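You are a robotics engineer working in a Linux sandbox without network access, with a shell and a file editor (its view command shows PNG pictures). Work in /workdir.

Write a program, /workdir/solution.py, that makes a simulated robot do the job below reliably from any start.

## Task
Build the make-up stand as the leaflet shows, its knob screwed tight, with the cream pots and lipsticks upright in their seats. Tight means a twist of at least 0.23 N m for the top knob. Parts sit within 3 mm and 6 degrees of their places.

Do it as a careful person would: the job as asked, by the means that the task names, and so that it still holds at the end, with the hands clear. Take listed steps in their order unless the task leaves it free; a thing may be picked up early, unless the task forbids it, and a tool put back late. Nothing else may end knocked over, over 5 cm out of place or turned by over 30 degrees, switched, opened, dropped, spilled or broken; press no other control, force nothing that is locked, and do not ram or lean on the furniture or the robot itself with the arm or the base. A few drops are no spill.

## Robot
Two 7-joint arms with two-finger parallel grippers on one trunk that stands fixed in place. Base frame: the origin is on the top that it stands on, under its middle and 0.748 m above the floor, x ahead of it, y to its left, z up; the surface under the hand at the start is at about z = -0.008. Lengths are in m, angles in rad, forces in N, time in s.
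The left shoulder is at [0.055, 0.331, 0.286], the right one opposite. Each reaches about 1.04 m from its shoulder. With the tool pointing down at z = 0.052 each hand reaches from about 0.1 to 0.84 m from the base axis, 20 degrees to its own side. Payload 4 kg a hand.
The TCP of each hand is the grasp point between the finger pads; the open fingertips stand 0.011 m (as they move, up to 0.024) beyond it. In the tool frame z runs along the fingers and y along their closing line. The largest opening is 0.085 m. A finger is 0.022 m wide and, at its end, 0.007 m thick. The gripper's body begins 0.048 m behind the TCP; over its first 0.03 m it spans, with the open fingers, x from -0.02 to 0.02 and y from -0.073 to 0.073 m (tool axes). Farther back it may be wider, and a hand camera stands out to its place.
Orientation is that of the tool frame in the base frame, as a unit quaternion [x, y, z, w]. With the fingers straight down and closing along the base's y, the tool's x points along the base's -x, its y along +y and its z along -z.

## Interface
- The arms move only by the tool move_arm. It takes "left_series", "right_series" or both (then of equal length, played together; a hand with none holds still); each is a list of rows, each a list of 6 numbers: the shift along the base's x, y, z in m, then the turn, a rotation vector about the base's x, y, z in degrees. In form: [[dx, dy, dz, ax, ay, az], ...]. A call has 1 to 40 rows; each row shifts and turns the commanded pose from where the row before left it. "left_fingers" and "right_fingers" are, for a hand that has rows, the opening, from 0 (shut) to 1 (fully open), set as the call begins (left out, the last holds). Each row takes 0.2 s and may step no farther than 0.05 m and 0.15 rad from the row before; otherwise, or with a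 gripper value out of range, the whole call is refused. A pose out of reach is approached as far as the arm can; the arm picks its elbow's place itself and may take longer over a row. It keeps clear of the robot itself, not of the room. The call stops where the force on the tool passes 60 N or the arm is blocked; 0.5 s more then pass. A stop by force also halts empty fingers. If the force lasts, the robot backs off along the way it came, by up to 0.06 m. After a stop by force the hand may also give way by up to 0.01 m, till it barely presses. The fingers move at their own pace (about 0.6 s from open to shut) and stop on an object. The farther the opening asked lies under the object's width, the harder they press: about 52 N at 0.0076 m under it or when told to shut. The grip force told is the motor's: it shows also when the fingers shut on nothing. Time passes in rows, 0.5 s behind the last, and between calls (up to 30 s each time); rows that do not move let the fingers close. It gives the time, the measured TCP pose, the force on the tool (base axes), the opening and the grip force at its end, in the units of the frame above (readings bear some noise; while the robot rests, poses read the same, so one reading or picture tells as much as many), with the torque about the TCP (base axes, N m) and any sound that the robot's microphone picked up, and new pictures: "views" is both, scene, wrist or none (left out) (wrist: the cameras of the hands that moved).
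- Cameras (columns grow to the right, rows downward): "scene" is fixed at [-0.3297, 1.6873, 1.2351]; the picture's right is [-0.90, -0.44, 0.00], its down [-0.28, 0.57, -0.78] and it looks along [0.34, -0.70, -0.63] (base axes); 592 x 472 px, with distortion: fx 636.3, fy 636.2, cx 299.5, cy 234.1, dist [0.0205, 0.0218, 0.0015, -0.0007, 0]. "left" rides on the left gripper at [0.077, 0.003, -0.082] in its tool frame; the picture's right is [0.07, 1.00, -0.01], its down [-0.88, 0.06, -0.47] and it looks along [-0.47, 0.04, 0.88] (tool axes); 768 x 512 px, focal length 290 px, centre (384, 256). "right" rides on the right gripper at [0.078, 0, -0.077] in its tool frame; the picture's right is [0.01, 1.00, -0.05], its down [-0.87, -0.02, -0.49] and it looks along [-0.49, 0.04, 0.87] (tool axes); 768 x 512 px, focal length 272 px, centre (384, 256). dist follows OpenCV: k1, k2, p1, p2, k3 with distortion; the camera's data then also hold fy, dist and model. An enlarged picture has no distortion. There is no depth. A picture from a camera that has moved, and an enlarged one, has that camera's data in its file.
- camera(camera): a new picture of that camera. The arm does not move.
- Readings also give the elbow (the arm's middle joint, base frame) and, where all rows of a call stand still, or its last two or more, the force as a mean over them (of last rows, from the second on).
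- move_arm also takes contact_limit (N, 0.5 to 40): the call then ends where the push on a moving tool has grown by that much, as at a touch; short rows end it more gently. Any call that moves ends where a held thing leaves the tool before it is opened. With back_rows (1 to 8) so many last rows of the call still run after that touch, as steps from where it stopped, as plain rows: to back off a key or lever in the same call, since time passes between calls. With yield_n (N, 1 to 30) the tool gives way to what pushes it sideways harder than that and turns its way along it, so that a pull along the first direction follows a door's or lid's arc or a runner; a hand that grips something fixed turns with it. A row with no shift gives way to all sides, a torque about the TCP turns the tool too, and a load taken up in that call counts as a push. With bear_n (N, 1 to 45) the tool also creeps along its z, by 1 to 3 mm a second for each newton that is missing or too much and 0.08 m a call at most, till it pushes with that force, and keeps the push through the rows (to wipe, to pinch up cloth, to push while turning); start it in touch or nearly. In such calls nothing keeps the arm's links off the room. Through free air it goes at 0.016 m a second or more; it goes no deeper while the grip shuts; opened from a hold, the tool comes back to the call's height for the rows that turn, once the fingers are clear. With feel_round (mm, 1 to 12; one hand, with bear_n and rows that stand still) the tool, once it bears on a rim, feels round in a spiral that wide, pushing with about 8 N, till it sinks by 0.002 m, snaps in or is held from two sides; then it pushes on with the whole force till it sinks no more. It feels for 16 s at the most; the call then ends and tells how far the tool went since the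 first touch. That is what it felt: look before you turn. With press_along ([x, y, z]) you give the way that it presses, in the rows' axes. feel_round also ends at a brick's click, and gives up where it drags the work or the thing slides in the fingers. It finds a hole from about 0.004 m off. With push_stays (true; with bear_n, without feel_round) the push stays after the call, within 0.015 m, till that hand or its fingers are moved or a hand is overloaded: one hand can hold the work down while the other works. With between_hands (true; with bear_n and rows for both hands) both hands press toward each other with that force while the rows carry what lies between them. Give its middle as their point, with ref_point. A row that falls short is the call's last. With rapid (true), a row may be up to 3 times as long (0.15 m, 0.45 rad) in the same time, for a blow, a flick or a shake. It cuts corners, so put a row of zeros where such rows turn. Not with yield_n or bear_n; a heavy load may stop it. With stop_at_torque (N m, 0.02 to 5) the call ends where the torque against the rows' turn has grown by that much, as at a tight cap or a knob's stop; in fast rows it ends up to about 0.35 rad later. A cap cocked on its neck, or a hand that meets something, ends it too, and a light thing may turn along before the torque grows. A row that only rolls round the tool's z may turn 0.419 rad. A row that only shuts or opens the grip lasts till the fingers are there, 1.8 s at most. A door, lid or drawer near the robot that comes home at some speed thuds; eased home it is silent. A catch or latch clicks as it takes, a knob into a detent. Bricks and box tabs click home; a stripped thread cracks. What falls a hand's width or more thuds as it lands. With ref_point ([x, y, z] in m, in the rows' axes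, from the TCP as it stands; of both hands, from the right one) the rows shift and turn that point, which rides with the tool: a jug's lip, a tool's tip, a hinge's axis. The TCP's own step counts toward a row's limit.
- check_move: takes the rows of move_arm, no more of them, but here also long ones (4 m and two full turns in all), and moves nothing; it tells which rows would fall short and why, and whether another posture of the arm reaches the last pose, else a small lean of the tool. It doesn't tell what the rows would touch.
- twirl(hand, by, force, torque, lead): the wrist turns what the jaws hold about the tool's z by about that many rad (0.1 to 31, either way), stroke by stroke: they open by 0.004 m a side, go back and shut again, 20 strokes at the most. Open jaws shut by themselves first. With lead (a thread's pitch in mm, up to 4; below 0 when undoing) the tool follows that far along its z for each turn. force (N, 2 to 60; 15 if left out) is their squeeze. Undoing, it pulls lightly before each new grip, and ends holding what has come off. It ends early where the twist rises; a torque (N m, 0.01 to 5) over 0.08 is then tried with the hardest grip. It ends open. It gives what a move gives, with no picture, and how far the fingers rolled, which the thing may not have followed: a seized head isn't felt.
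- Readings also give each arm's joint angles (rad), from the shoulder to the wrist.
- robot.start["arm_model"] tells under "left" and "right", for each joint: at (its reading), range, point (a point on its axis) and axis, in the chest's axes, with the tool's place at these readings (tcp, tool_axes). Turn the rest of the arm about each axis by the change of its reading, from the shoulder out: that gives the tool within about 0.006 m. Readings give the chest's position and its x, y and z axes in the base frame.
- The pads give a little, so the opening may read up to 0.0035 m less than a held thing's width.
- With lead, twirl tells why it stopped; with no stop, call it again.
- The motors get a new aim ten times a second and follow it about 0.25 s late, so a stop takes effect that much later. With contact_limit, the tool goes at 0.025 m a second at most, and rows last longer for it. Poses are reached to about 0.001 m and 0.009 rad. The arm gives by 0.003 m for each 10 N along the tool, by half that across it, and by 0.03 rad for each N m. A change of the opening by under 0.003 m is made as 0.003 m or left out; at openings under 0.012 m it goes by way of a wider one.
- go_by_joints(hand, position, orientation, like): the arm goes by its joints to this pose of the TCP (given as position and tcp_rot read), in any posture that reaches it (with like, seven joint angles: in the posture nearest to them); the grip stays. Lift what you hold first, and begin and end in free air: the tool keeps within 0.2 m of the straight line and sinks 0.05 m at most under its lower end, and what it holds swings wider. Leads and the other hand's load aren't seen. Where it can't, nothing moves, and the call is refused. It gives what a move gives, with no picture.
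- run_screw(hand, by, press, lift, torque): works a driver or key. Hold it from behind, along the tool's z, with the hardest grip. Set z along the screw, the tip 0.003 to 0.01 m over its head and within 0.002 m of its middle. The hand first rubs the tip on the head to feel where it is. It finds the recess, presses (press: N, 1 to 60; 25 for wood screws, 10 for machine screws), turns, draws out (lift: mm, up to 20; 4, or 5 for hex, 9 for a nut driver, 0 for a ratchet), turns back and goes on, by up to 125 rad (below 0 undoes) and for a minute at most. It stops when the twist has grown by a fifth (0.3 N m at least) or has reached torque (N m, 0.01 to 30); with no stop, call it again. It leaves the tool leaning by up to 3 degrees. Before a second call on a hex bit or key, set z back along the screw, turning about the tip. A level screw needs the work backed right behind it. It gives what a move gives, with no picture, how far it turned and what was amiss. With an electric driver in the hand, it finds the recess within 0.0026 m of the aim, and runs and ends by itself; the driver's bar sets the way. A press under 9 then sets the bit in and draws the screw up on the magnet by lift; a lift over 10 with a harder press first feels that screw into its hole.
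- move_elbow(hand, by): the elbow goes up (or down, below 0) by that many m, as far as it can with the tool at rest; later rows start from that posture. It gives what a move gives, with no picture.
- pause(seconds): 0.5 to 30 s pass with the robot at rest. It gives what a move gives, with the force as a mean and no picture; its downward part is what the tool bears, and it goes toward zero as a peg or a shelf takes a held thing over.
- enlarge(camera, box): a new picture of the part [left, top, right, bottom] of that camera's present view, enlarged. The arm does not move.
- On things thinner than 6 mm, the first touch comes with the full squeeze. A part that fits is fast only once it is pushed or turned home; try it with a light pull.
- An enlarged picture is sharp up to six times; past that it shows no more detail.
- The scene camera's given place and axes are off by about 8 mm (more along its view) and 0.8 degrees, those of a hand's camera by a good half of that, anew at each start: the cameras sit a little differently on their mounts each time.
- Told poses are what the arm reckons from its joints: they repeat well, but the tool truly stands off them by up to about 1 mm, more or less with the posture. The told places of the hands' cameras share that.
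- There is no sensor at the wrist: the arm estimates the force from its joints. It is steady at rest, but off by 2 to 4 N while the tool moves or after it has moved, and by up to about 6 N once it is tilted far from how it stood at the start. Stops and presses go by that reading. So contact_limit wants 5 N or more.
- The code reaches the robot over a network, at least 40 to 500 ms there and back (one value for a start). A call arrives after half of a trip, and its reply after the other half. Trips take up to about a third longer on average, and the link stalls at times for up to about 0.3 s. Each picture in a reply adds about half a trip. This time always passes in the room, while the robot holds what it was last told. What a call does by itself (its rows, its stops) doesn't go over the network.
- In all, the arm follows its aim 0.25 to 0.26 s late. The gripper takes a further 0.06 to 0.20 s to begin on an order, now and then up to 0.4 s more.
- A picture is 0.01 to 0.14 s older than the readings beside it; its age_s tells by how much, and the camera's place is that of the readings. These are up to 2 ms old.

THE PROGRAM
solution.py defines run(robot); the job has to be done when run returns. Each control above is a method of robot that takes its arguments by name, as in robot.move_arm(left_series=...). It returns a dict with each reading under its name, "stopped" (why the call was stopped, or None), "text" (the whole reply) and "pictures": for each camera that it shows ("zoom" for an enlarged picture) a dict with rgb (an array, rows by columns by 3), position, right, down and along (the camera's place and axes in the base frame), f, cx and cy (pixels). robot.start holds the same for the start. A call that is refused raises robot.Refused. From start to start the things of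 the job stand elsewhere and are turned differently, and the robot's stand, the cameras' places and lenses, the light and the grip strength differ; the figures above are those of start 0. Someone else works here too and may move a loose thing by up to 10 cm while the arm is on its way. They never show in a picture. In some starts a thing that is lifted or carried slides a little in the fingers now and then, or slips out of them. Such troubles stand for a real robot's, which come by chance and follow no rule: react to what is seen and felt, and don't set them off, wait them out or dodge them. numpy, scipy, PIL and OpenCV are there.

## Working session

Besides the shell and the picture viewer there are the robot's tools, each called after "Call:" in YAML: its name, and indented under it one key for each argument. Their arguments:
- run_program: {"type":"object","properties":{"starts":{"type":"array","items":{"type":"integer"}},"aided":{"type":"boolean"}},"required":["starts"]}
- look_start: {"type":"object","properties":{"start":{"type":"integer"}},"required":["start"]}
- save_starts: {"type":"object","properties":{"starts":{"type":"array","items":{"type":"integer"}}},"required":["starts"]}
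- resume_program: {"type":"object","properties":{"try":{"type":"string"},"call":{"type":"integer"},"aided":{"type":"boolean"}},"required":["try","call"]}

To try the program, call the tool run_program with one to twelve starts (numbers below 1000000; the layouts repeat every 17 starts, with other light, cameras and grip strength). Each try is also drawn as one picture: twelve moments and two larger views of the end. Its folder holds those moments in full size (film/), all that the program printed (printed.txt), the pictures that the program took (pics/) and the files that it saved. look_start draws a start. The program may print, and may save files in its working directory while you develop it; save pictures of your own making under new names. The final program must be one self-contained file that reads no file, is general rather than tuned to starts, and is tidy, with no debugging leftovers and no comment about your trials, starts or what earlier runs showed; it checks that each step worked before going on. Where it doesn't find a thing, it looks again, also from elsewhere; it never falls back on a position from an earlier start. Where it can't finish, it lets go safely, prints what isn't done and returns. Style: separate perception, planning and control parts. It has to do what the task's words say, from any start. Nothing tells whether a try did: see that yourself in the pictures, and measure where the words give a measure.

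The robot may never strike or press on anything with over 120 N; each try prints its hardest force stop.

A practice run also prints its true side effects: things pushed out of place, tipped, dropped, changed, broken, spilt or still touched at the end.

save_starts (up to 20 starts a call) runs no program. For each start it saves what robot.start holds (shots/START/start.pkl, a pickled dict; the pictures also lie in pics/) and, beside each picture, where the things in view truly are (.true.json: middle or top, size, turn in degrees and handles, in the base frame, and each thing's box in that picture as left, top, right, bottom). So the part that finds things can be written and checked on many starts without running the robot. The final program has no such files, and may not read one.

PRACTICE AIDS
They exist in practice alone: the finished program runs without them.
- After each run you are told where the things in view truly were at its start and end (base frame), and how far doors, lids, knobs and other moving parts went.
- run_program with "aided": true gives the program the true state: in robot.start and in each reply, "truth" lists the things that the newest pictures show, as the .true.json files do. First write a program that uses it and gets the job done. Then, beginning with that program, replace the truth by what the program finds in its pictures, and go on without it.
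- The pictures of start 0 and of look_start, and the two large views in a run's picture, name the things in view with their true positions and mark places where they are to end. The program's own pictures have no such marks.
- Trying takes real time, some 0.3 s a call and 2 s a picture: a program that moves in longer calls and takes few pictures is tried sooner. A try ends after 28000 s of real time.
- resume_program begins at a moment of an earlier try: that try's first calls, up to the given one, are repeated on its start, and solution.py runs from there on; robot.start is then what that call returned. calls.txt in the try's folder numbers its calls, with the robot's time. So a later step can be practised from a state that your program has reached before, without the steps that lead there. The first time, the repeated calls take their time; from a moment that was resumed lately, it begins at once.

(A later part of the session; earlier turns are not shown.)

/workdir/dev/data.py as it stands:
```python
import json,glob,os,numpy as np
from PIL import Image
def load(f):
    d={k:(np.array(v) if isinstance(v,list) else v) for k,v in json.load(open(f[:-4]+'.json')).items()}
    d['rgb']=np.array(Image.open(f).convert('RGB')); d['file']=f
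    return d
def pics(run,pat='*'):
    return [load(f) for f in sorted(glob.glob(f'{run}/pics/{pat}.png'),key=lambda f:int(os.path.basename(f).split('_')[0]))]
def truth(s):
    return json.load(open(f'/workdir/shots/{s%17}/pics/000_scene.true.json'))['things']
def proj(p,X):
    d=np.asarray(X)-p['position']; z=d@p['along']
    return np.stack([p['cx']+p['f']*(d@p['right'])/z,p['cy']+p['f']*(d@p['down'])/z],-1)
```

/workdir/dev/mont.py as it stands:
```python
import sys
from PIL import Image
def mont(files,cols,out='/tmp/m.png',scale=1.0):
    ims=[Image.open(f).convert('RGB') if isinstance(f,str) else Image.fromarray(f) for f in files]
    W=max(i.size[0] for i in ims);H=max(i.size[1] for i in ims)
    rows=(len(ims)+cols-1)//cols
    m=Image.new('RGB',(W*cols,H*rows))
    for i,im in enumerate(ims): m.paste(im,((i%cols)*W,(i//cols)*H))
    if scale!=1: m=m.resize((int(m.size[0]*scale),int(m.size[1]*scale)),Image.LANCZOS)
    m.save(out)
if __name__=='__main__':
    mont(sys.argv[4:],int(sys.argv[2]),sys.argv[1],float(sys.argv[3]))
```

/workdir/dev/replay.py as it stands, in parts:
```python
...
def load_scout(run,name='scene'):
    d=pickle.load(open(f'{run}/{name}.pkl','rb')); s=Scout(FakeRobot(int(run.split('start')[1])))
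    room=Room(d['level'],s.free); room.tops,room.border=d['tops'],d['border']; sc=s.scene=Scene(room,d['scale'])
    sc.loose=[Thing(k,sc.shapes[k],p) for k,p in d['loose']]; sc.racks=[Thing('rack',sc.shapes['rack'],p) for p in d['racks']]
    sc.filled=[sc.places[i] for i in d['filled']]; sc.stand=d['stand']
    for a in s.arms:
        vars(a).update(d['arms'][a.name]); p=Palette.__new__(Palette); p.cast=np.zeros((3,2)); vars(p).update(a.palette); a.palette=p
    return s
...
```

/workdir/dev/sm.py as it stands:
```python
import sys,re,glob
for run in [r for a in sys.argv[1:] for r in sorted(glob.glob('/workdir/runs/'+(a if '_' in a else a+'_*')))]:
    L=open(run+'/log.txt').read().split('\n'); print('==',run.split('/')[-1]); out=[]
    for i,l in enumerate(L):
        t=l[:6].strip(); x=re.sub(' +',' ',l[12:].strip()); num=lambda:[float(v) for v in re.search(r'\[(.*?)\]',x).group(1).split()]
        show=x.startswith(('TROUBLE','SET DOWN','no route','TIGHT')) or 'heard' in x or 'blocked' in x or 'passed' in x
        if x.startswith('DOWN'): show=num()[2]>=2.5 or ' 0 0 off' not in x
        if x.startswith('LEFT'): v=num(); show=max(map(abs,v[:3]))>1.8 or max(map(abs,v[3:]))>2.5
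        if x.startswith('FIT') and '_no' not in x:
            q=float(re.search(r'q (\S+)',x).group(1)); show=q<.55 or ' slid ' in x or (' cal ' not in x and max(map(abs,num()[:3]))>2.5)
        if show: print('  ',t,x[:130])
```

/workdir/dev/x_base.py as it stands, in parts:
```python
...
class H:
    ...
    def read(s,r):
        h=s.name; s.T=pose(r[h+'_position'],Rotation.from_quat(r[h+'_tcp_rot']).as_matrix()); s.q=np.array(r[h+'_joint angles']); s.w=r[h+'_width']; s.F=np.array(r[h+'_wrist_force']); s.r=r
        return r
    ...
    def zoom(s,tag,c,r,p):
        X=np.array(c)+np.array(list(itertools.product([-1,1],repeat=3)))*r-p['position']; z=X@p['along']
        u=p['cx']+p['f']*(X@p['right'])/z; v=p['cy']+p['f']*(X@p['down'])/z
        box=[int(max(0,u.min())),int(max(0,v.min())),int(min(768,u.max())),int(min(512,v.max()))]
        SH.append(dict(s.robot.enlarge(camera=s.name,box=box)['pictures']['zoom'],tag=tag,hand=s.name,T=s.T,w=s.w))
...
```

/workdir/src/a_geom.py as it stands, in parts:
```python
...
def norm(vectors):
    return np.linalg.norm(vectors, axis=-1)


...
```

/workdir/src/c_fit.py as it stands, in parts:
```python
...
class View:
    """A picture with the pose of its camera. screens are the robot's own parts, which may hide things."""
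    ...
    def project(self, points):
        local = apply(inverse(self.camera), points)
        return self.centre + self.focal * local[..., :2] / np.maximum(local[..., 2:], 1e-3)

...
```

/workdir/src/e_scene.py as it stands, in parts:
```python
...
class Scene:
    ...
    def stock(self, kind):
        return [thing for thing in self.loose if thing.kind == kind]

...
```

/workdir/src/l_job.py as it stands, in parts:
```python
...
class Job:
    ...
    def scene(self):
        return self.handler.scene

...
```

```bash
cd /workdir && grep -v '    \. ' runs/023_start4/log.txt | awk '$1>690 && $1<730' | cut -c1-150; grep -v '    \. ' runs/023_start2/log.txt | tail -22 | cut -c1-150; ls runs/023_start11 | head -30
```

```text
 692.3  77.1 FIT 163 stand small tier q 0.93 w 0.85 n 816 [ 0.3  0.1  0.2 -0.   0.  -0.3]
 692.3  77.2 FIT 164 held short divider q 0.81 w 0.13 n 99 [ 0.3  0.1  0.  -0.1  0.1 -0.4]
 692.3  77.3 FIT 165 slid short divider q 0.99 w 0.95 n 105 [ -1.    4.4 -12.3  -4.   -2.3  -0.1]
 696.9  77.4 FIT 166 held short divider q 0.97 w 0.93 n 66 [-0.2 -0.5 -0.1 -0.1 -0.3  0.6]
 696.9  77.4 DOWN short divider 0 0 off [-0.8  1.5 -0.2  0.2 -0.4  0.5]
 699.8  77.6 FIT 167 held short divider q 0.97 w 0.96 n 209 [-0.3  1.   0.2  0.7 -0.4  0.2]
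 699.8  77.6 LEFT short divider off [-0.2  1.2  0.2  0.7 -0.4  0.2] 1.0
 699.8  77.9 PICK right knob [0.119 0.2   0.013] cost 0.5 lean 10
 706.8  78.1 FIT 168 find knob q 0.92 w 0.89 n 167 [ 1.7  0.8  0.8  0.   0.  -0.2]
 706.8  78.1 presence 0.6833333333333333
 708.4  78.2 FIT 169 find knob q 0.94 w 0.90 n 176 [ 0.  -0.   0.  -0.   0.   0.4]
 708.4  78.2 presence 0.5333333333333333
 714.1  78.3 FIT 170 held knob q 0.84 w 0.75 n 142 [ 0.8 -0.2 -0.4  0.1  0.1 -0. ]
 714.1  78.4 FIT 171 slid_no knob q 0.92 w 0.85 n 142 [ 0.4  0.2 -1.1  0.   0.1 -0. ]
 714.1  78.4 INSERT right knob 16
 718.5  78.9 FIT 172 stand small tier q 0.89 w 0.87 n 1003 [ 0.2 -0.   0.   0.   0.   0.1]
 718.5  79.0 FIT 173 stand foot q 0.71 w 0.31 n 96 [ 0.2 -0.8 -0.  -0.  -0.   0.1]
 718.5  79.1 FIT 174 held knob q 0.85 w 0.73 n 156 [-0.7  1.2 -0.   0.1 -0.7  0. ]
 718.5  79.3 FIT 175 slid_no knob q 0.86 w 0.73 n 156 [-0.7  1.3 -0.1  0.1 -0.7  0. ]
 722.9  79.4 FIT 176 held knob q 0.88 w 0.77 n 141 [ 0.3 -0.8 -0.3  0.1  0.2 -0. ]
 722.9  79.5 FIT 177 slid_no knob q 0.88 w 0.77 n 141 [ 0.4 -0.5 -0.5 -0.1  0.3  0. ]
 722.9  79.5 DOWN knob 0 0 off [ 0.  -0.3  0.6  0.3 -0.2  0. ]
 725.3  79.6 FIT 178 held knob q 0.92 w 0.88 n 175 [ 0.2 -0.1 -0.1  0.1  0.2  0. ]
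 725.3  79.6 LEFT knob off [ 0.1 -0.1 -0.1  0.1  0.2  0. ] 0.23333333333333334
 725.3  79.6 TROUBLE the knob did not stay in its place
 307.5  51.6 presence 0.1276595744680851
 307.5  51.6 TROUBLE the large tier is no longer where it was
 307.5  51.6 search 0 {'large tier': 1} 0 0
 312.4  52.2 search 2 {'large tier': 1} 0 3
 316.2  52.7 search 4 {} 0 0
 316.2  52.7 found large tier [0.444 0.511 0.015] yaw -99 tilt 0.2 [np.float64(0.96)]
 316.2  53.1 PICK left large tier [0.444 0.511 0.015] cost 2.1 lean 20
 322.5  53.5 FIT 029 find large tier q 0.96 w 0.92 n 1664 [-0.2 -0.9 -0.2  0.   0.  -0.1]
 322.5  53.5 presence 1.0
 325.0  53.8 FIT 030 find large tier q 0.92 w 0.75 n 1175 [ 0.2 -0.2  0.  -0.1  0.  -0.1]
 325.0  53.8 presence 0.10416666666666667
 325.0  53.8 TROUBLE the large tier is no longer where it was
 325.0  53.8 search 0 {'large tier': 1} 0 0
 329.8  54.4 search 2 {'large tier': 1} 0 3
 333.8  54.9 search 4 {} 0 0
 333.8  54.9 found large tier [0.444 0.511 0.015] yaw -99 tilt 0.2 [np.float64(0.94)]
 333.8  55.3 PICK left large tier [0.444 0.511 0.015] cost 2.1 lean 20
 340.0  55.8 FIT 031 find large tier q 0.96 w 0.91 n 1658 [ 0.  -0.8  0.   0.   0.  -0. ]
 340.0  55.8 presence 1.0
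 342.6  56.0 FIT 032 find large tier q 0.92 w 0.81 n 1186 [-0.2 -0.3 -0.3 -0.1  0.  -0.1]
 342.6  56.0 presence 0.1276595744680851
 342.6  56.0 TROUBLE the large tier is no longer where it was
calls.txt
end.pkl
film
film.png
log.txt
o
pics
printed.txt
scene.pkl
solution.py
trouble1.pkl
trouble2.pkl
trouble3.pkl
```

```bash
cd /workdir && cat src/h_plan.py
```

```text
# =====================================================================================
# Planning: grasps, transfers, views and the building site
# =====================================================================================

class Hold:
    """A way to grip a part: tool poses in its frame, one for each lean, that take the fingers down to a point."""

    def __init__(self, lowest, yaw, width, depth, leans, beyond=8 * MM, cost=0.0):
        leans = np.array(leans) * DEG
        self.width, self.opening, self.depth = width, width + 0.0125, depth
        self.costs = cost + leans ** 2
        self.grasps = np.array([pose(lowest + UP * (beyond * math.cos(lean) + 0.011 * abs(math.sin(lean))), tool_axes(yaw, lean))
                                @ pose(UP * (beyond - finger_reach(width))) for lean in leans])


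def holds(thing, u):
    """The ways to grip a part."""
    kind, shape = thing.kind, thing.shape

    def up_to(lean):
        return range(-lean, lean + 1, 10)

    def by_top(depth, leans, **more):
        return Hold(UP * (shape.height - depth * u), 0, 2 * shape.half[1], depth * u, leans, **more)

    if kind == "foot":
        return [Hold(UP * (POST_TOP - 25) * u, 0, 2 * shape.solids[1].half[1], (STUD_TOP - POST_TOP + 25) * u, up_to(40))]
    if "tier" in kind:
        rim, lowest = shape.radius - TIER_WALL * u / 2, TIER_FLOOR * u + 3.5 * MM
        ways = [Hold(heading(turn * DEG) * rim + UP * lowest, (turn + side) * DEG, TIER_WALL * u,
                     shape.solids[0].top - lowest, up_to(20), beyond=4 * MM, cost=1)
                for turn in (22.5, 67.5) for side in (-90, 90)]
        by_hub = Hold(UP * (HUB_TOP - 8.3) * u, 0, 2 * HUB_HALF * u, 8.3 * u, up_to(10), beyond=3 * MM)
        return ways + [by_hub] * (kind == "small tier")
    if "divider" in kind:
        return [by_top(18 if kind == "long divider" else 16, up_to(40), beyond=6 * MM)]
    if kind in ("pot", "knob"):
        return [by_top(24 if kind == "pot" else 17, up_to(50), beyond=7 * MM)]
    if tilt_of(thing.pose) > 1:
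        return [by_top(32, (-80, -70, -60, -50, 50, 60, 70, 80), beyond=3 * MM)]
    return [by_top(26 if kind == "lipstick" else 18, up_to(50))]


def like_turns(symmetry):
    """The turns round z that leave a part looking the same."""
    count = symmetry or 24
    return np.array([upright(0, 0, 0, 2 * math.pi * i / count) for i in range(count)])


def viewing_poses(mount, point, leans, ranges, yaws=range(0, 360, 30)):
    """Tool poses that show a point in the part of the picture that the fingers leave free. Lean 0 looks straight down."""
    aside = 10 * DEG
    sight = np.array([-math.sin(aside), 0, math.cos(aside)])
    return np.array([pose(point, tool_axes(yaw * DEG, lean * DEG - aside)) @ pose(-mount[:3, 3] - distance * sight)
                     for yaw in yaws for lean in leans for distance in ranges])


Option = namedtuple("Option", "cost arm tool joints")
Transfer = namedtuple("Transfer", "cost arm thing hold grasp joints")
NO_TRANSFER = Transfer(np.inf, *[None] * 5)
HOVER = 0.07  # how far above a grip the hand stops to look
LOOKING_WIDTH = 0.014  # an opening at which the fingers hide little
STRADDLING_WIDTH, STRADDLING_WAY = 0.016, 0.035  # the opening at which, and the way by which, they go over a divider


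def by_cost(choices):
    """Those of the choices that are possible, the cheapest first."""
    return sorted((choice for choice in choices if choice.cost < np.inf), key=lambda choice: choice.cost)


def effort(joints, others):
    return 0.3 * np.abs(joints - others).max(-1)


class Planner:
    """Chooses arms, grasps and postures. One arm works at a time while the other rests out of its way."""

    def __init__(self, arms):
        self.arms = arms
        self.trunk = MAST + [(arm.kinematics.shoulder * [1, 1, 0], arm.kinematics.shoulder, 0.062) for arm in arms]

    def space(self, scene, but=None):
        return Space(scene.room, [thing for thing in scene.things() if thing is not but], self.trunk)

    def other(self, arm):
        return self.arms[arm is self.arms[0]]

    def reach(self, arm, space, balls, other_joints=None):
        other = self.other(arm)
        rods = arm_rods(other.kinematics, other.rest if other_joints is None else other_joints)
        return Reach(arm.kinematics, space.with_rods(rods), balls)

    def start_cost(self, arm, joints):
        """What it takes to get an arm to these postures, and the other one out of its way."""
        return effort(joints, arm.joints) + effort(self.other(arm).joints, self.other(arm).rest)

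    def options(self, arm, space, tools, balls, rise=0.0, least=MM):
        """An option for each tool pose, of endless cost if the arm cannot take it."""
        joints, costs = self.reach(arm, space, balls).postures(tools, rise, least)
        return [Option(cost, arm, *rest) for cost, *rest in zip(costs + self.start_cost(arm, joints), tools, joints)]

    def rests(self, arm, space):
        """Options for an arm to wait high up, drawn in and turned outward."""
        shoulder = arm.kinematics.shoulder
        sides = [(side * DEG, yaw * DEG) for side in range(-90, 91, 30) for yaw in (-90, 0, 90)]
        tools = np.array([pose(shoulder + heading(side) * 0.28 + UP * 0.17, tool_axes(side + yaw)) for side, yaw in sides])
        joints, costs = self.reach(arm, space, hand_balls(0.06), self.other(arm).joints).postures(tools, least=0.025)
        costs += [abs(side - math.copysign(1, shoulder[1])) + 0.1 * abs(yaw) for side, yaw in sides]
        return by_cost(Option(cost, arm, *rest) for cost, *rest in zip(costs, tools, joints))

    def looks(self, space, point, leans, ranges, arms):
        """Options to look at a point with an empty hand."""
        return by_cost(option for arm in arms for option in self.options(
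            arm, space, viewing_poses(arm.mount, point, leans, ranges), hand_balls(LOOKING_WIDTH), least=0.025))

    def overviews(self, scene, interest, visited, radius):
        """For each spot not yet visited that is within radius of one of interest, the options to look down on it."""
        spots = np.mgrid[0:0.9:0.05, -1:1.05:0.05].reshape(2, -1).T
        apart, away = (np.min([np.full(len(spots), np.inf)] + [norm(spots - point[:2]) for point in points], axis=0)
                       for points in (visited, interest))
        costs = away + sum(0.3 * norm(spots - point) for point in visited[-1:])
        space = self.space(scene)
        for index in sorted(np.flatnonzero((apart > 0.13) & (away < radius)), key=costs.__getitem__):
            arms = [arm for arm in self.arms if norm(spots[index] - arm.kinematics.shoulder[:2]) < 0.75]
            yield self.looks(space, np.r_[spots[index], scene.room.level], [0], [0.53, 0.44], arms)

    @staticmethod
    def detours(arm, joints):
        """Postures by way of which an arm may get to a posture that it cannot swing to directly."""
        turns = (arm.rest[0], (arm.joints[0] + joints[0]) / 2, 0)
        return [np.r_[turn, arm.rest[1:6], roll] for roll in ((arm.joints[6] + joints[6]) / 2, joints[6], arm.joints[6])
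                for turn in turns]

    def grips(self, arm, space, hold, frame, symmetry, rise):
        """Postures and costs for gripping a part at a pose, indexed by the hold's lean and by the part's like turns."""
        tools = frame @ like_turns(symmetry) @ hold.grasps[:, None]
        joints, costs = self.reach(arm, space, hand_balls(hold.opening)).postures(tools.reshape(-1, 4, 4), rise)
        return joints.reshape(*tools.shape[:2], 7), costs.reshape(tools.shape[:2])

    def transfers(self, scene, things, goals, rise):
        """For each of the things, the best transfer to each of the goals."""
        table, placings = [[NO_TRANSFER] * len(goals) for _ in things], {}
        for row, thing in zip(table, things):
            space, symmetry = self.space(scene, but=thing), thing.shape.symmetry
            for arm, hold in itertools.product(self.arms, holds(thing, scene.unit)):
                picks, pick_costs = self.grips(arm, space, hold, thing.pose, symmetry, HOVER)
                pick_costs = pick_costs + hold.costs[:, None] + self.start_cost(arm, picks)
                for column, goal in enumerate(goals if pick_costs.min() < np.inf else []):
                    key = arm, hold.grasps.tobytes(), column
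                    if key not in placings:
                        placings[key] = self.grips(arm, space, hold, goal, symmetry, rise)
                    puts, put_costs = placings[key]
                    costs = pick_costs[:, :, None] + put_costs[:, None] + effort(picks[:, :, None], puts[:, None])
                    lean, turn, _ = np.unravel_index(costs.argmin(), costs.shape)
                    if costs.min() < row[column].cost:
                        grasp = like_turns(symmetry)[turn] @ hold.grasps[lean]
                        row[column] = Transfer(costs.min(), arm, thing, hold, grasp, picks[lean, turn])
        return table

    def pairings(self, scene, places):
        """Loose parts matched to places of one step, as (transfer, place), the cheapest first."""
        things = scene.stock(places[0].kind)
        goals = [scene.goal(place) for place in places]
        table = self.transfers(scene, things, goals, max(places[0].entry + 0.03, HOVER))
        costs = np.reshape([[min(transfer.cost, 99) for transfer in row] for row in table], (len(things), len(places)))
        pairs = [(table[row][column], places[column]) for row, column in zip(*linear_sum_assignment(costs))]
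        return sorted((pair for pair in pairs if pair[0].cost < np.inf), key=lambda pair: pair[0].cost)

    def free_spots(self, scene, radius, near):
        """Spots among the kit with bare table to a radius round them, the nearest to a point first."""
        level, space = scene.room.level, self.space(scene)
        spots = np.mgrid[0.16:0.66:0.03, -0.75:0.76:0.03, level:level + 1].reshape(3, -1).T
        spots = spots[(space.top_within(spots, min(radius + 0.03, 0.09)) < level + 0.004) & (norm(spots - scene.stand[:3, 3]) < 0.4)]
        spots = spots[norm(spots - scene.stand[:3, 3]) > scene.shapes["large tier"].radius + radius + 0.05]
        awkward = np.min([np.abs(norm((spots - arm.kinematics.shoulder)[:, :2]) - 0.45) for arm in self.arms], axis=0)
        chosen = []
        for spot in spots[np.argsort(norm((spots - near)[:, :2]) + 2 * np.maximum(awkward - 0.08, 0))]:
            chosen += [spot] if all(norm(spot - other) > 0.08 for other in chosen) else []
        return chosen[:12]

    def staging(self, scene, things, places):
        """A transfer of one of the things to a free spot that serves one of the places, and that goal; or None."""
        for thing in things:
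            yaws = range(0, 360 // thing.shape.symmetry, 45) if thing.shape.symmetry else [0]
            goals = [upright(*spot, yaw * DEG) for spot in self.free_spots(scene, thing.shape.radius, thing.middle) for yaw in yaws]
            rest = [other for other in scene.loose if other is not thing]
            for transfer, goal in zip(self.transfers(scene, [thing], goals, HOVER)[0], goals):
                if transfer.cost < np.inf and (not places or by_cost(self.transfers(
                        scene.supposing(loose=rest), [thing.at(goal)], [scene.goal(place) for place in places], HOVER)[0])):
                    return transfer, goal
        return None

    def screwing(self, scene):
        """Options for one hand to straddle a long divider and for the other to turn the knob, or None."""
        knob = scene.part_at(scene.knob_place)
        hold = holds(knob, scene.unit)[0]
        space, choices = self.space(scene.supposing(filled=[place for place in scene.filled if not place.proud])), []
        for turner in self.arms:
            tools = knob.pose @ like_turns(0) @ hold.grasps[hold.costs.argmin()]
            turning = by_cost(self.options(turner, space, tools, hand_balls(hold.opening), HOVER))
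            if not turning or space.hand_clearance(tools, hand_balls(hold.opening)).min() < MM:
                continue
            start = min(turning, key=lambda option: abs(option.joints[6]) + option.cost)
            axis = start.tool[:3, 3] + np.outer([0.05, 0.11, 0.17, 0.3], UP)
            swept = space.with_rods([(axis[0], axis[1], 0.08), (axis[2], axis[3], 0.125)])
            tools = np.array([scene.part_at(place).pose @ pose(np.array([30, 0, 33]) * scene.unit, tool_axes(side, lean * math.cos(side)))
                              @ pose(-0.017 * UP) for place in scene.filled if place.kind == "long divider"
                              for side in (0, math.pi) for lean in np.radians([40, 50, 60, 70])])
            holder = self.other(turner)
            joints, costs = self.reach(holder, swept, hand_balls(STRADDLING_WIDTH), start.joints).postures(
                tools @ pose(-STRADDLING_WAY * UP), 0.04)
            reached = holder.kinematics.follow(joints, tools)[1]
            choices += [(option.cost + start.cost, option, start) for option in by_cost(
                Option(cost, holder, *rest) for cost, *rest in zip(np.where(reached, costs, np.inf), tools, joints))]
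        return min(choices, key=lambda choice: choice[0])[1:] if choices else None

    @staticmethod
    def in_the_way(scene, stand):
        """The loose things that have to go before the stand can be built at a pose."""
        def gap_to(thing):
            return norm((thing.corners - stand[:3, 3])[:, :2]).min()

        radii = {"large tier": scene.shapes["foot"].radius, "foot": -1}
        return [thing for thing in scene.loose + scene.racks if
                gap_to(thing) < radii.get(thing.kind, scene.shapes["large tier"].radius) + 0.012]

    def extra_moves(self, scene, stand, most):
        """How many moves beyond the leaflet's it takes to build the stand at a pose, if fewer than most."""
        cleared = self.in_the_way(scene, stand)
        extra = len(cleared)
        scene = scene.supposing(stand=stand, filled=scene.steps[0],
                                loose=[thing for thing in scene.loose if thing not in cleared and thing.kind != "foot"])
        for places in scene.steps[1:]:
            kind, served = places[0].kind, [place for _, place in self.pairings(scene, places)]
            extra += (len(scene.stock(kind)) - len(served)) * (3 if "divider" in kind else 1.2)
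            scene = scene.supposing(filled=scene.filled + places, loose=[thing for thing in scene.loose if thing.kind != kind])
            if extra >= most or not all(self._reachable(scene, place) for place in places if place not in served) or \
                    (places[0].proud and not self.screwing(scene)):
                note("site fails at", kind, extra, len(served))  #dev
                return np.inf
        return extra

    def _reachable(self, scene, place):
        part, space = scene.part_at(place), self.space(scene)
        return any(self.grips(arm, space, hold, part.pose, part.shape.symmetry, HOVER)[1].min() < np.inf
                   for arm in self.arms for hold in holds(part, scene.unit))

    def site(self, scene, foot):
        """The pose at which to build the stand: where the foot is, unless another saves work."""
        def clutter(stand):
            return sum(1 if thing.shape.radius < 0.025 else 99 for thing in self.in_the_way(scene, stand))

        best = foot.pose
        least = self.extra_moves(scene, best, 20) if clutter(best) < 20 else np.inf
        if least <= 1:
            return best
        level = scene.room.level
        spots = np.mgrid[0.24:0.55:0.02, -0.5:0.51:0.02, level:level + 1].reshape(3, -1).T
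        spots = spots[self.space(scene.supposing(loose=[], racks=[])).top_within(spots, 0.09) < level + 0.004]
        strain = np.max([np.abs(norm((spots - arm.kinematics.shoulder)[:, :2]) - 0.46) for arm in self.arms], axis=0)
        ranks = np.array([clutter(pose(spot)) for spot in spots]) + 10 * strain + norm(spots - foot.pose[:3, 3])
        tried = []
        for spot in spots[[index for index in np.argsort(ranks) if ranks[index] < 20]]:
            if len(tried) >= 10 or any(norm(spot - other) < 0.05 for other in tried) or clutter(pose(spot)) + 1 >= least:
                continue
            tried.append(spot)
            cleared = self.in_the_way(scene, pose(spot))
            bare = scene.supposing(loose=[thing for thing in scene.loose if thing not in cleared])
            for stand in (upright(*spot, yaw * DEG) for yaw in (0, 45)):
                if clutter(stand) + 1 < least and self.transfers(bare, [foot], [stand], HOVER)[0][0].cost < np.inf:
                    extra = 1 + self.extra_moves(scene, stand, min(least - 1, 20))
                    note("site", spot, yaw_of(stand), extra)  #dev
                    best, least = (stand, extra) if extra < least else (best, least)
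        return best
```

```bash
cd /workdir && python dev/mont.py /tmp/m.png 2 0.7 runs/023_start2/o/030_find.jpg runs/023_start4/o/178_held.jpg runs/023_start4/o/164_held.jpg runs/023_start4/o/165_slid.jpg; ls runs/023_start4/pics | tail -5; cat dev/t_mask.py; cat dev/replay.py; cat dev/lib.py
```

```text
992_zoom.png
994_left.json
994_left.png
995_zoom.json
995_zoom.png
from lib import *
COL=dict(table=(70,70,70),white=(255,255,255),gold=(255,220,0),pink=(255,0,255),teal=(0,220,220),red=(255,0,0))
def paint(M):
    im=np.zeros((*M["red"].shape,3),np.uint8)
    for k,c in COL.items(): im[M[k]>0]=c
    return im
def survey(r):
    out=[]
    for p in pics(r):
        if 'scene' in p['file']: continue
        if 'zoom' not in p['file']: h='left' if 'left' in p['file'] else 'right'
        v=View(p); v.h=h; v.zoom='zoom' in p['file']; out.append(v)
    return out
if __name__=='__main__':
    ims=[]
    for s,r in SURVEYS.items():
        V=survey(r); P={h:Palette([v for v in V if v.h==h and not v.zoom],-.005) for h in('left','right')}
        print(s,[(p.white,p.table) for p in P.values()])
        v=[v for v in V if v.h=='left' and not v.zoom][2] if s!=6 else [v for v in V if v.h=='right' and not v.zoom][2]
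        ims+=[v.rgb,paint(P[v.h].masks(v))]
    mont(ims,4,scale=.62)
from t_mask import *
class FakeRobot:
    def __init__(s,n): s.start=pickle.load(open('/workdir/shots/%d/start.pkl'%(n%17),'rb'))
def load_scout(run,name='scene'):
    d=pickle.load(open(f'{run}/{name}.pkl','rb')); s=Scout(FakeRobot(int(run.split('start')[1])))
    room=Room(d['level'],s.free); room.tops,room.border=d['tops'],d['border']; sc=s.scene=Scene(room,d['scale'])
    sc.loose=[Thing(k,sc.shapes[k],p) for k,p in d['loose']]; sc.racks=[Thing('rack',sc.shapes['rack'],p) for p in d['racks']]
    sc.filled=[sc.places[i] for i in d['filled']]; sc.stand=d['stand']
    for a in s.arms:
        vars(a).update(d['arms'][a.name]); p=Palette.__new__(Palette); p.cast=np.zeros((3,2)); vars(p).update(a.palette); a.palette=p
    return s
def overviews(run,s,first=0,last=9999):
    fs=[f for f in sorted(glob.glob(run+'/pics/*.png'),key=lambda f:int(os.path.basename(f).split('_')[0])) if first<int(os.path.basename(f).split('_')[0])<last]; out=[]
    for f,g in zip(fs,fs[1:]):
        if 'zoom' not in f and 'scene' not in f and 'zoom' in g:
            a=s.arms['right' in f]; p,z=load(f),load(g)
            if abs(z['f']/p['f']-768/436)>.02: continue
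            a.pose=told_camera(p)@inverse(a.mount); a.width=.014
            for x in (p,z): v=a._view(x); v.file=x['file']; out.append(v)
    return out
def plot(s,things=None):
    sp=s.planner.space(s.scene); H=sp.maps[...,0]*1e-4-s.scene.room.level
    return cv2.applyColorMap(np.uint8(np.sqrt(np.clip(H/.4,0,1))*255),cv2.COLORMAP_TURBO)[::-1,::-1,::-1][70:680,80:1000].copy()
if __name__=='__main__':
    run=sys.argv[1]; s=load_scout(run); V=overviews(run,s); kind=sys.argv[2]
    S=Survey(s.scene.shapes,s.scene.room.level,Counter({kind:9}),[])
    for v in V: S.add(v)
    for q,t in sorted(S.sightings,key=lambda x:tuple(x[1].middle.round(2))): print('%.2f'%q,t.middle,round(tilt_of(t.pose),1))
    print('single',[t.middle for t in S.single])
    mont([x for v in V[1::2][:6] for x in (v.rgb,paint(v.masks))],4,scale=.55)
import sys,pickle,time,glob; sys.path.insert(0,'/workdir/dev')
from data import *; from mont import mont
for _f in sorted(glob.glob('/workdir/src/*.py')): exec(compile(open(_f).read(),_f,'exec'))
np.set_printoptions(precision=3,suppress=True,linewidth=200)
def draw(view,things,others=(),im=None,col=(0,255,0),k=1):
    im=cv2.resize(view.rgb,None,fx=k,fy=k,interpolation=cv2.INTER_CUBIC) if im is None else im
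    for t in things:
        e=Edges(t,view,[o for o in others if o is not t])
        for p in view.project(apply(t.pose,e.local)):
            cv2.circle(im,tuple(int(round(x*16)) for x in (p+.5)*k-.5),14,col,-1,cv2.LINE_AA,4)
    return im
SURVEYS={0:'runs/005_start0',**{i:'runs/006_start%d'%i for i in range(1,9)}}
def true_things(s):
    tr=truth(s); sc=np.mean([t['size'][0]/.2 for t in tr if t['name']=='large tier']+[t['size'][2]/.167 for t in tr if t['name']=='stand foot']); K=kit_shapes(sc)
    N={'stand foot':'foot','square sleeve':'sleeve','cream pot':'pot'}
    return sc,tr[0]['foot_top_z'][0],[Thing(N.get(t['name'],t['name']),K[N.get(t['name'],t['name'])],upright(*t['centre'][:2],t['foot_top_z'][0],t['yaw']*DEG)) for t in tr if N.get(t['name'],t['name']) in K]
VERB=[True]
def note(*a):
    if VERB[0]: print(*a)
def trace(*a): pass
```

View /tmp/m.png

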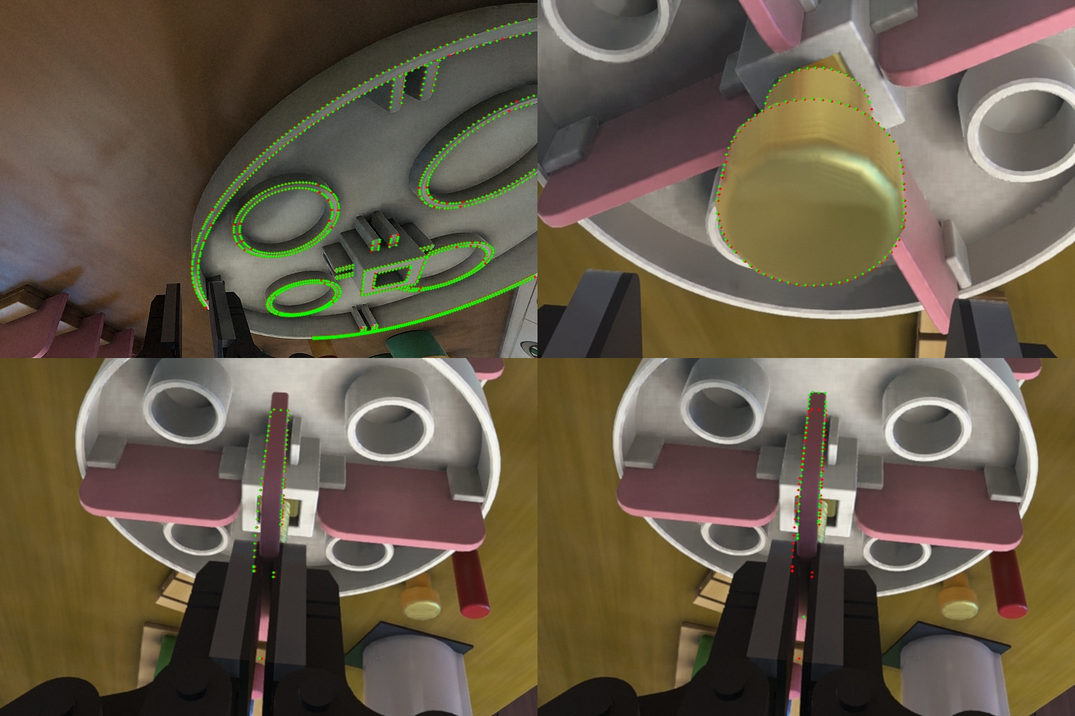

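```bash
cd /workdir && awk '($1>368 && $1<396)' runs/023_start4/log.txt | cut -c1-150 | sed 's/  */ /g'; echo; awk '($1>470 && $1<500)' runs/023_start4/log.txt | grep -v '_no' | cut -c1-150| sed 's/  */ /g'; python dev/sm.py 023_start4 | head -40
```

```text
 368.4 54.0 . r [186.2 81. 36.5] F [-0.3, 1.3, 1.9] w 40.9 g 2.8 Mz -0.02 
 369.6 54.0 . r [187. 80.5 76.5] F [-0.8, 1.9, 0.8] w 40.9 g 2.6 Mz -0.03 
 369.6 54.1 FIT 063 held pot q 0.80 w 0.76 n 253 [-1.4 0.5 -0.2 -0.2 1.2 0. ]
 369.6 54.3 FIT 064 slid_no pot q 0.80 w 0.76 n 251 [-1. 0.5 0.2 0.1 -0.1 -0. ]
 369.6 54.3 INSERT right pot 9
 371.6 54.3 . r [186.6 80.3 157.2] F [-1.1, -0.1, -0.2] w 40.9 g 3.0 Mz -0.12 
 374.5 54.3 . r [342.4 44.8 135.2] F [-0.4, 2.8, 0.1] w 40.9 g 2.8 Mz 0.00 
 375.5 54.3 . r [342.2 44. 96.7] F [-0.4, 2.7, -0.5] w 40.9 g 2.2 Mz -0.02 
 375.5 54.6 FIT 065 stand large tier q 0.84 w 0.70 n 679 [-0.1 -0.3 0.2 -0.1 0.1 0.2]
 375.5 54.7 FIT 066 held pot q 0.80 w 0.76 n 254 [-0.2 -0.1 -0.1 -0.2 0.1 -0. ]
 375.5 54.9 FIT 067 slid_no pot q 0.79 w 0.76 n 252 [ 0.1 0.6 0.4 1.2 -0.7 -0. ]
 377.3 54.9 . r [342.6 44.5 78.3] F [0.2, 2.3, 0.5] w 40.9 g 2.8 Mz 0.00 
 378.2 54.9 . r [342. 44.6 70.7] F [-1.1, 1.4, -0.5] w 40.9 g 2.2 Mz -0.06 
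 379.6 54.9 . r [342.1 44.2 61. ] F [-0.5, 1.6, 0.0] w 40.9 g 2.6 Mz -0.13 stopped in row 1 (right hand): the force on the tool changed by as mu
 379.6 55.0 FIT 068 held pot q 0.32 w 0.21 n 191 [ 0.3 -0.1 -0.1 0.6 -0.2 -0. ]
 379.6 55.2 FIT 069 slid pot q 0.76 w 0.74 n 237 [ 0.2 0.9 3.3 11.1 -5.9 -0. ]
 379.6 55.2 DOWN pot 0 0 off [ 1.9 4.2 6. 11. -6. -0. ]
 380.9 55.2 . r [342.1 44.8 69.2] F [-1.7, 1.1, -0.8] w 40.9 g 2.3 Mz -0.18 
 380.9 55.3 FIT 070 held pot q 0.66 w 0.33 n 238 [ 0.1 0.2 -0.2 0.1 0.1 0. ]
 380.9 55.5 FIT 071 slid_no pot q 0.67 w 0.35 n 237 [ 0.1 0. -0.3 0.1 0.1 0. ]
 382.5 55.5 . r [344. 46.3 62.8] F [-2.5, 1.5, -1.2] w 40.9 g 2.5 Mz 0.11 
 383.6 55.5 . r [344.2 46. 53.9] F [-2.8, 2.3, 0.9] w 40.3 g 3.1 Mz 0.09 
 383.6 55.6 FIT 072 held pot q 0.68 w 0.41 n 162 [ 0.1 -0.5 -0.1 0.3 -0.5 -0. ]
 383.6 55.7 FIT 073 slid_no pot q 0.68 w 0.41 n 161 [-0.5 -2. -0.2 -0. -0.3 -0. ]
 383.6 55.7 DOWN pot 0 0 off [ 0.5 -1. 0.1 0.4 -0.1 -0.2]
 385.1 55.7 . r [344.1 46.1 53.9] F [-2.8, 2.5, 0.1] w 54.5 g 0.4 Mz 0.09 
 386.2 55.7 . r [344.1 47.2 97.3] F [-0.5, 2.8, -0.4] w 54.5 g 0.1 Mz -0.04 
 386.2 55.8 FIT 074 held pot q 0.80 w 0.70 n 278 [ 0.2 -1.3 0.1 -0.3 0.2 -0. ]
 386.2 56.1 FIT 075 slid_no pot q 0.81 w 0.70 n 278 [ 0. -1.5 0.2 0.7 -0.4 -0. ]
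 386.2 56.1 LEFT pot off [ 0.1 -1.4 0.1 -0.3 0.2 -0. ] 0.9615384615384616
 386.2 56.7 PICK right pot [ 0.498 -0.067 0.017] cost 1.6 lean 30
 388.2 56.7 . r [344. 46.9 138. ] F [-0.8, 2.8, -0.6] w 54.5 g 0.1 Mz -0.08 
 391.0 56.7 . r [495.8 -59.8 106.8] F [-0.1, 0.8, -0.5] w 54.5 g 0.0 Mz -0.23 
 391.0 56.9 FIT 076 find pot q 0.90 w 0.81 n 356 [ 1. -0.5 0.4 0.3 0.1 -1.4]
 391.0 56.9 presence 0.9807692307692307
 392.5 56.9 . r [496.7 -59.9 71.1] F [1.2, 1.0, -0.2] w 54.5 g 0.1 Mz -0.35 
 392.5 57.0 FIT 077 find pot q 0.85 w 0.76 n 351 [-0. -0.4 -0.1 0.1 0. -0.4]
 392.5 57.0 presence 0.9230769230769231
 393.7 57.0 . r [496.9 -60.8 63.4] F [2.1, 2.6, -0.3] w 54.5 g 0.1 Mz -0.47 
 395.4 57.0 . r [497.3 -60.1 36.6] F [0.1, 1.0, -0.6] w 54.5 g 0.1 Mz -0.16 

 470.6 62.0 . l [443.8 73.2 36.1] F [0.2, -0.4, -0.9] w 46.4 g 0.0 Mz 0.12 
 471.7 62.0 . l [443.8 73.1 36.2] F [0.4, -0.4, -0.8] w 41.2 g 3.3 Mz 0.11 
 472.9 62.0 . l [444.1 73. 76.6] F [0.2, -1.4, -1.5] w 41.2 g 2.8 Mz 0.02 
 472.9 62.1 FIT 100 held pot q 0.79 w 0.76 n 253 [ 0.1 1.4 -0.3 1. -0.1 -0. ]
 472.9 62.3 INSERT left pot 7
 475.2 62.4 . l [444.5 73.6 156.7] F [0.5, -0.6, -2.0] w 41.2 g 2.8 Mz 0.26 
 477.2 62.4 . l [278.6 -71.3 256.2] F [-0.2, -1.0, -2.0] w 41.2 g 3.0 Mz 0.31 
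 479.3 62.4 . l [278.3 -70.1 95. ] F [1.4, -0.3, -1.4] w 41.2 g 2.7 Mz 0.28 
 479.3 62.6 FIT 102 stand large tier q 0.87 w 0.69 n 544 [ 0.4 -0. -0.2 0. -0. 0.2]
 479.3 62.8 FIT 103 held pot q 0.80 w 0.76 n 255 [ 0.2 0.3 -0.2 -0. -0.1 -0. ]
 481.2 63.0 . l [279.1 -71. 77.9] F [0.0, -0.9, -1.9] w 41.2 g 2.7 Mz 0.05 
 482.1 63.0 . l [279. -71.8 69.6] F [1.0, -0.4, -1.7] w 41.2 g 2.9 Mz 0.24 
 483.5 63.0 . l [280.2 -70.3 59.6] F [2.3, 2.7, -0.5] w 41.2 g 3.0 Mz 0.29 stopped in row 1 (left hand): the force on the tool changed by as much
 483.5 63.1 FIT 105 held pot q 0.36 w 0.27 n 190 [-0.3 -0.6 -0.3 -1.3 0.5 0. ]
 483.5 63.4 FIT 106 slid pot q 0.61 w 0.54 n 228 [ 0.7 1.2 0.3 -12.1 5.9 -0. ]
 483.5 63.4 DOWN pot 0 0 off [ 0. -1.6 2.1 -12. 5.8 -0.1]
 485.1 63.4 . l [279.1 -71.2 59.7] F [1.3, -0.8, -0.5] w 54.8 g 0.5 Mz 0.27 
 486.1 63.4 . l [278.9 -71.5 103.5] F [0.8, -0.6, -1.4] w 54.8 g 0.0 Mz 0.19 
 486.1 63.5 FIT 107 held pot q 0.82 w 0.70 n 286 [ 0.3 -0.1 0.1 -0.5 0.2 -0. ]
 486.1 63.8 LEFT pot off [ 0.2 -0.2 0.1 -0.5 0.2 -0. ] 0.9423076923076923
 486.1 63.9 PICK left sleeve [ 0.514 -0.132 0.035] cost 1.3 lean 10
 488.0 64.0 . l [278.7 -71.4 143.6] F [0.3, -1.2, -2.1] w 54.8 g 0.0 Mz 0.12 
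 490.9 64.0 . l [ 513.8 -134.3 149.7] F [-0.5, -1.6, -1.3] w 54.8 g 0.1 Mz 0.29 
 492.1 64.0 . l [ 514.2 -134.3 150.9] F [-0.4, -1.1, -1.0] w 33.6 g 0.0 Mz 0.27 
 492.1 64.6 FIT 109 find sleeve q 0.99 w 0.99 n 271 [ 0.1 -0.8 0.4 0.3 -0. -0.7]
 492.1 64.6 presence 1.0
 494.4 64.6 . l [ 513.6 -135.4 107.2] F [0.0, -1.6, -0.2] w 33.6 g 0.0 Mz 0.01 
 494.4 64.7 FIT 110 find sleeve q 0.94 w 0.91 n 281 [-0.2 0.2 -0.2 0.1 0. -0.2]
 494.4 64.7 presence 1.0
 495.6 64.7 . l [ 513.9 -135.7 101.4] F [0.5, -1.1, -0.7] w 33.6 g 0.1 Mz 0.04 
 497.3 64.7 . l [ 513.3 -135.6 79.5] F [1.3, -0.9, -1.5] w 33.6 g 0.1 Mz 0.31 
 499.2 64.7 . l [ 513.3 -135.7 79.7] F [1.2, -0.9, -1.3] w 21.5 g 88.7 Mz 0.30 
== 023_start4
   300.8 FIT 047 slid long divider q 0.88 w 0.87 n 164 [ 0.9 0.3 -0.5 0.8 -2.8 -0. ]
   305.0 DOWN long divider 0 0 off [-1.2 0.4 17.4 -0. 0.6 -0.2]
   308.8 DOWN long divider 0 0 off [-0.2 0.6 16.9 0. -0.2 0.1]
   312.6 DOWN long divider 1 0 off [ 1. 0.3 0.3 -0.3 0.7 0.2]
   379.6 FIT 068 held pot q 0.32 w 0.21 n 191 [ 0.3 -0.1 -0.1 0.6 -0.2 -0. ]
   379.6 FIT 069 slid pot q 0.76 w 0.74 n 237 [ 0.2 0.9 3.3 11.1 -5.9 -0. ]
   379.6 DOWN pot 0 0 off [ 1.9 4.2 6. 11. -6. -0. ]
   446.5 LEFT pot off [ 1.5 -0.4 -0.4 -1.5 -2.7 -0. ] 1.0
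   483.5 FIT 105 held pot q 0.36 w 0.27 n 190 [-0.3 -0.6 -0.3 -1.3 0.5 0. ]
   483.5 FIT 106 slid pot q 0.61 w 0.54 n 228 [ 0.7 1.2 0.3 -12.1 5.9 -0. ]
   636.4 FIT 145 slid short divider q 0.93 w 0.92 n 97 [ 0.1 0.7 0.1 1.3 0.5 -0.4]
   640.9 DOWN short divider 0 0 off [ 1. -0.4 12.2 -0.3 -0.4 -0. ]
   646.8 FIT 150 slid short divider q 0.78 w 0.54 n 232 [ 1.6 -4.2 6.8 -5. -2.2 0.7]
   646.8 LEFT short divider off [ 2.2 -5.7 6.9 -5. -2.2 0.7] 0.96875
   646.8 TROUBLE the short divider does not sit well
   681.8 FIT 159 find short divider q 0.55 w 0.14 n 495 [-1.4 3.3 0.4 0.1 0.5 -0.2]
   692.3 FIT 165 slid short divider q 0.99 w 0.95 n 105 [ -1. 4.4 -12.3 -4. -2.3 -0.1]
   725.3 TROUBLE the knob did not stay in its place
   979.9 TROUBLE a knob is nowhere to be seen
   1229.6 TROUBLE a knob is nowhere to be seen
   1475.1 TROUBLE a knob is nowhere to be seen
   1729.0 TROUBLE a knob is nowhere to be seen
```

```bash
cd /workdir && awk '($1>636 && $1<647)' runs/023_start4/log.txt | cut -c1-120 | sed 's/  */ /g'; cd runs/023_start4/o; python /workdir/dev/mont.py /tmp/m.png 3 0.6 066_* 069_* 103_* 146_* 148_* 150_*; ls 14[4-9]*
```

```text
 636.4 72.9 . r [325.4 -60.7 223.8] F [0.7, -1.5, 0.6] w 4.1 g 86.3 Mz -0.10 
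 636.4 73.3 FIT 143 stand small tier q 0.94 w 0.85 n 906 [-0.3 0.3 0.1 -0. 0. 0.1]
 636.4 73.3 FIT 144 held short divider q 0.89 w 0.75 n 98 [ 0.1 0.6 0. -0. 0.2 -0.5]
 636.4 73.5 FIT 145 slid short divider q 0.93 w 0.92 n 97 [ 0.1 0.7 0.1 1.3 0.5 -0.4]
 638.2 73.5 . r [324.3 -58.8 205.2] F [1.8, -1.5, 0.9] w 4.1 g 86.4 Mz 0.03 
 639.1 73.5 . r [324.5 -60.1 198.2] F [1.3, -1.1, 1.5] w 4.1 g 85.9 Mz 0.08 
 640.9 73.5 . r [325.4 -59.7 180.2] F [0.1, 0.3, 3.8] w 4.1 g 86.6 Mz 0.06 stopped in row 2 (right hand): the force 
 640.9 73.6 FIT 146 held short divider q 0.96 w 0.95 n 89 [ 0. -0.4 -0.1 -0.3 -0.2 -0. ]
 640.9 73.6 DOWN short divider 0 0 off [ 1. -0.4 12.2 -0.3 -0.4 -0. ]
 642.1 73.6 . r [325.1 -59.6 187.6] F [0.7, -1.0, 1.4] w 4.1 g 86.1 Mz -0.09 
 642.1 73.7 FIT 147 held short divider q 0.96 w 0.96 n 101 [ 0.2 -0.4 -0. 0. 0.2 -0.1]
 643.2 73.7 . r [324.2 -59.8 184. ] F [0.9, -1.6, 1.5] w 4.1 g 86.1 Mz 0.06 
 644.6 73.7 . r [324.4 -58.1 168. ] F [2.5, 1.5, 3.9] w 4.1 g 86.9 Mz 0.03 
 644.6 73.8 FIT 148 held short divider q 0.96 w 0.96 n 68 [ 0.1 -0.1 -0. 0.2 -0. 0.3]
 644.6 73.8 DOWN short divider 0 0 off [-0. 1.3 0. 0.6 0.1 0.7]
 646.0 73.8 . r [324.3 -59.6 167. ] F [1.2, -1.5, 0.3] w 15.9 g 0.0 Mz -0.11 
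 646.8 73.8 . r [323.4 -59.6 203.8] F [0.7, -2.3, 1.0] w 15.9 g 0.0 Mz -0.20 
 646.8 73.9 FIT 149 held short divider q 0.92 w 0.17 n 200 [ 0.6 0.4 0. -0.1 -0.8 0.6]
 646.8 74.1 FIT 150 slid short divider q 0.78 w 0.54 n 232 [ 1.6 -4.2 6.8 -5. -2.2 0.7]
 646.8 74.1 LEFT short divider off [ 2.2 -5.7 6.9 -5. -2.2 0.7] 0.96875
 646.8 74.1 TROUBLE the short divider does not sit well
 646.8 74.4 PICK right short divider [0.286 0.215 0.018] cost 1.8 lean 10
144_held.jpg
145_slid.jpg
146_held.jpg
147_held.jpg
148_held.jpg
149_held.jpg
```

View /tmp/m.png

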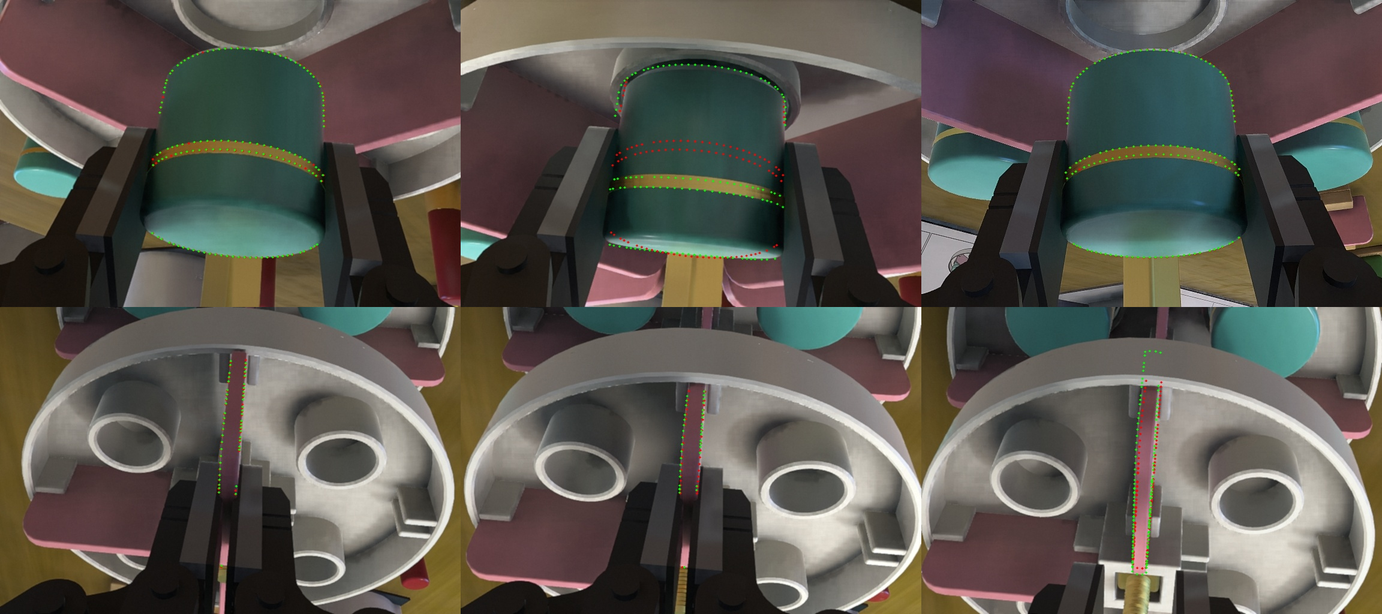

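```bash
cd /workdir && cat > dev/t_pot.py <<'E'
from replay import *
def closeups(run,kind):
    s=load_scout(run); out=[]
    calls=open(run+'/calls.txt').read().split('\n')
    for f in sorted(glob.glob(run+'/pics/*zoom.png')):
        p=load(f); n=int(os.path.basename(f).split('_')[0])
        for t in s.scene.stock(kind):
            v=View(p)
            if norm(v.eye-t.middle)<.2 and norm(v.project(t.middle)-v.size/2)<60:
                l=[c for c in calls if c.split()[:1]==[str(n)] or c.startswith('%d '%n) or c.startswith('%d:'%n) or c.startswith('%d.'%n)]
                out.append((f,t,p,l))
    return s,out
if __name__=='__main__':
    s,o=closeups('runs/023_start4','pot')
    for x in o: print(x[0],x[3])
E
python dev/t_pot.py | cut -c1-200 | head -5; head -3 runs/023_start4/calls.txt | cut -c1-200; cat runs/023_start4/pics/992_zoom.json | tr -d ' \n' | cut -c1-600
```

```text
runs/023_start4/pics/258_zoom.png ['258 391.2 s camera']
runs/023_start4/pics/260_zoom.png ['260 392.5 s move_arm']
runs/023_start4/pics/294_zoom.png ['294 430.6 s move_arm']
runs/023_start4/pics/296_zoom.png ['296 432.9 s move_arm']
runs/023_start4/pics/320_zoom.png ['320 463.4 s enlarge']
1 1.4 s move_arm
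2 2.9 s move_arm
3 3.0 s camera
{"position":[0.15,0.0999,0.5271],"right":[-0.9995,0.0298,-0.0038],"down":[0.0267,0.9388,0.3434],"along":[0.0138,0.3431,-0.9392],"f":465.7,"cx":384.0,"cy":450.9,"age_s":0.046}
```

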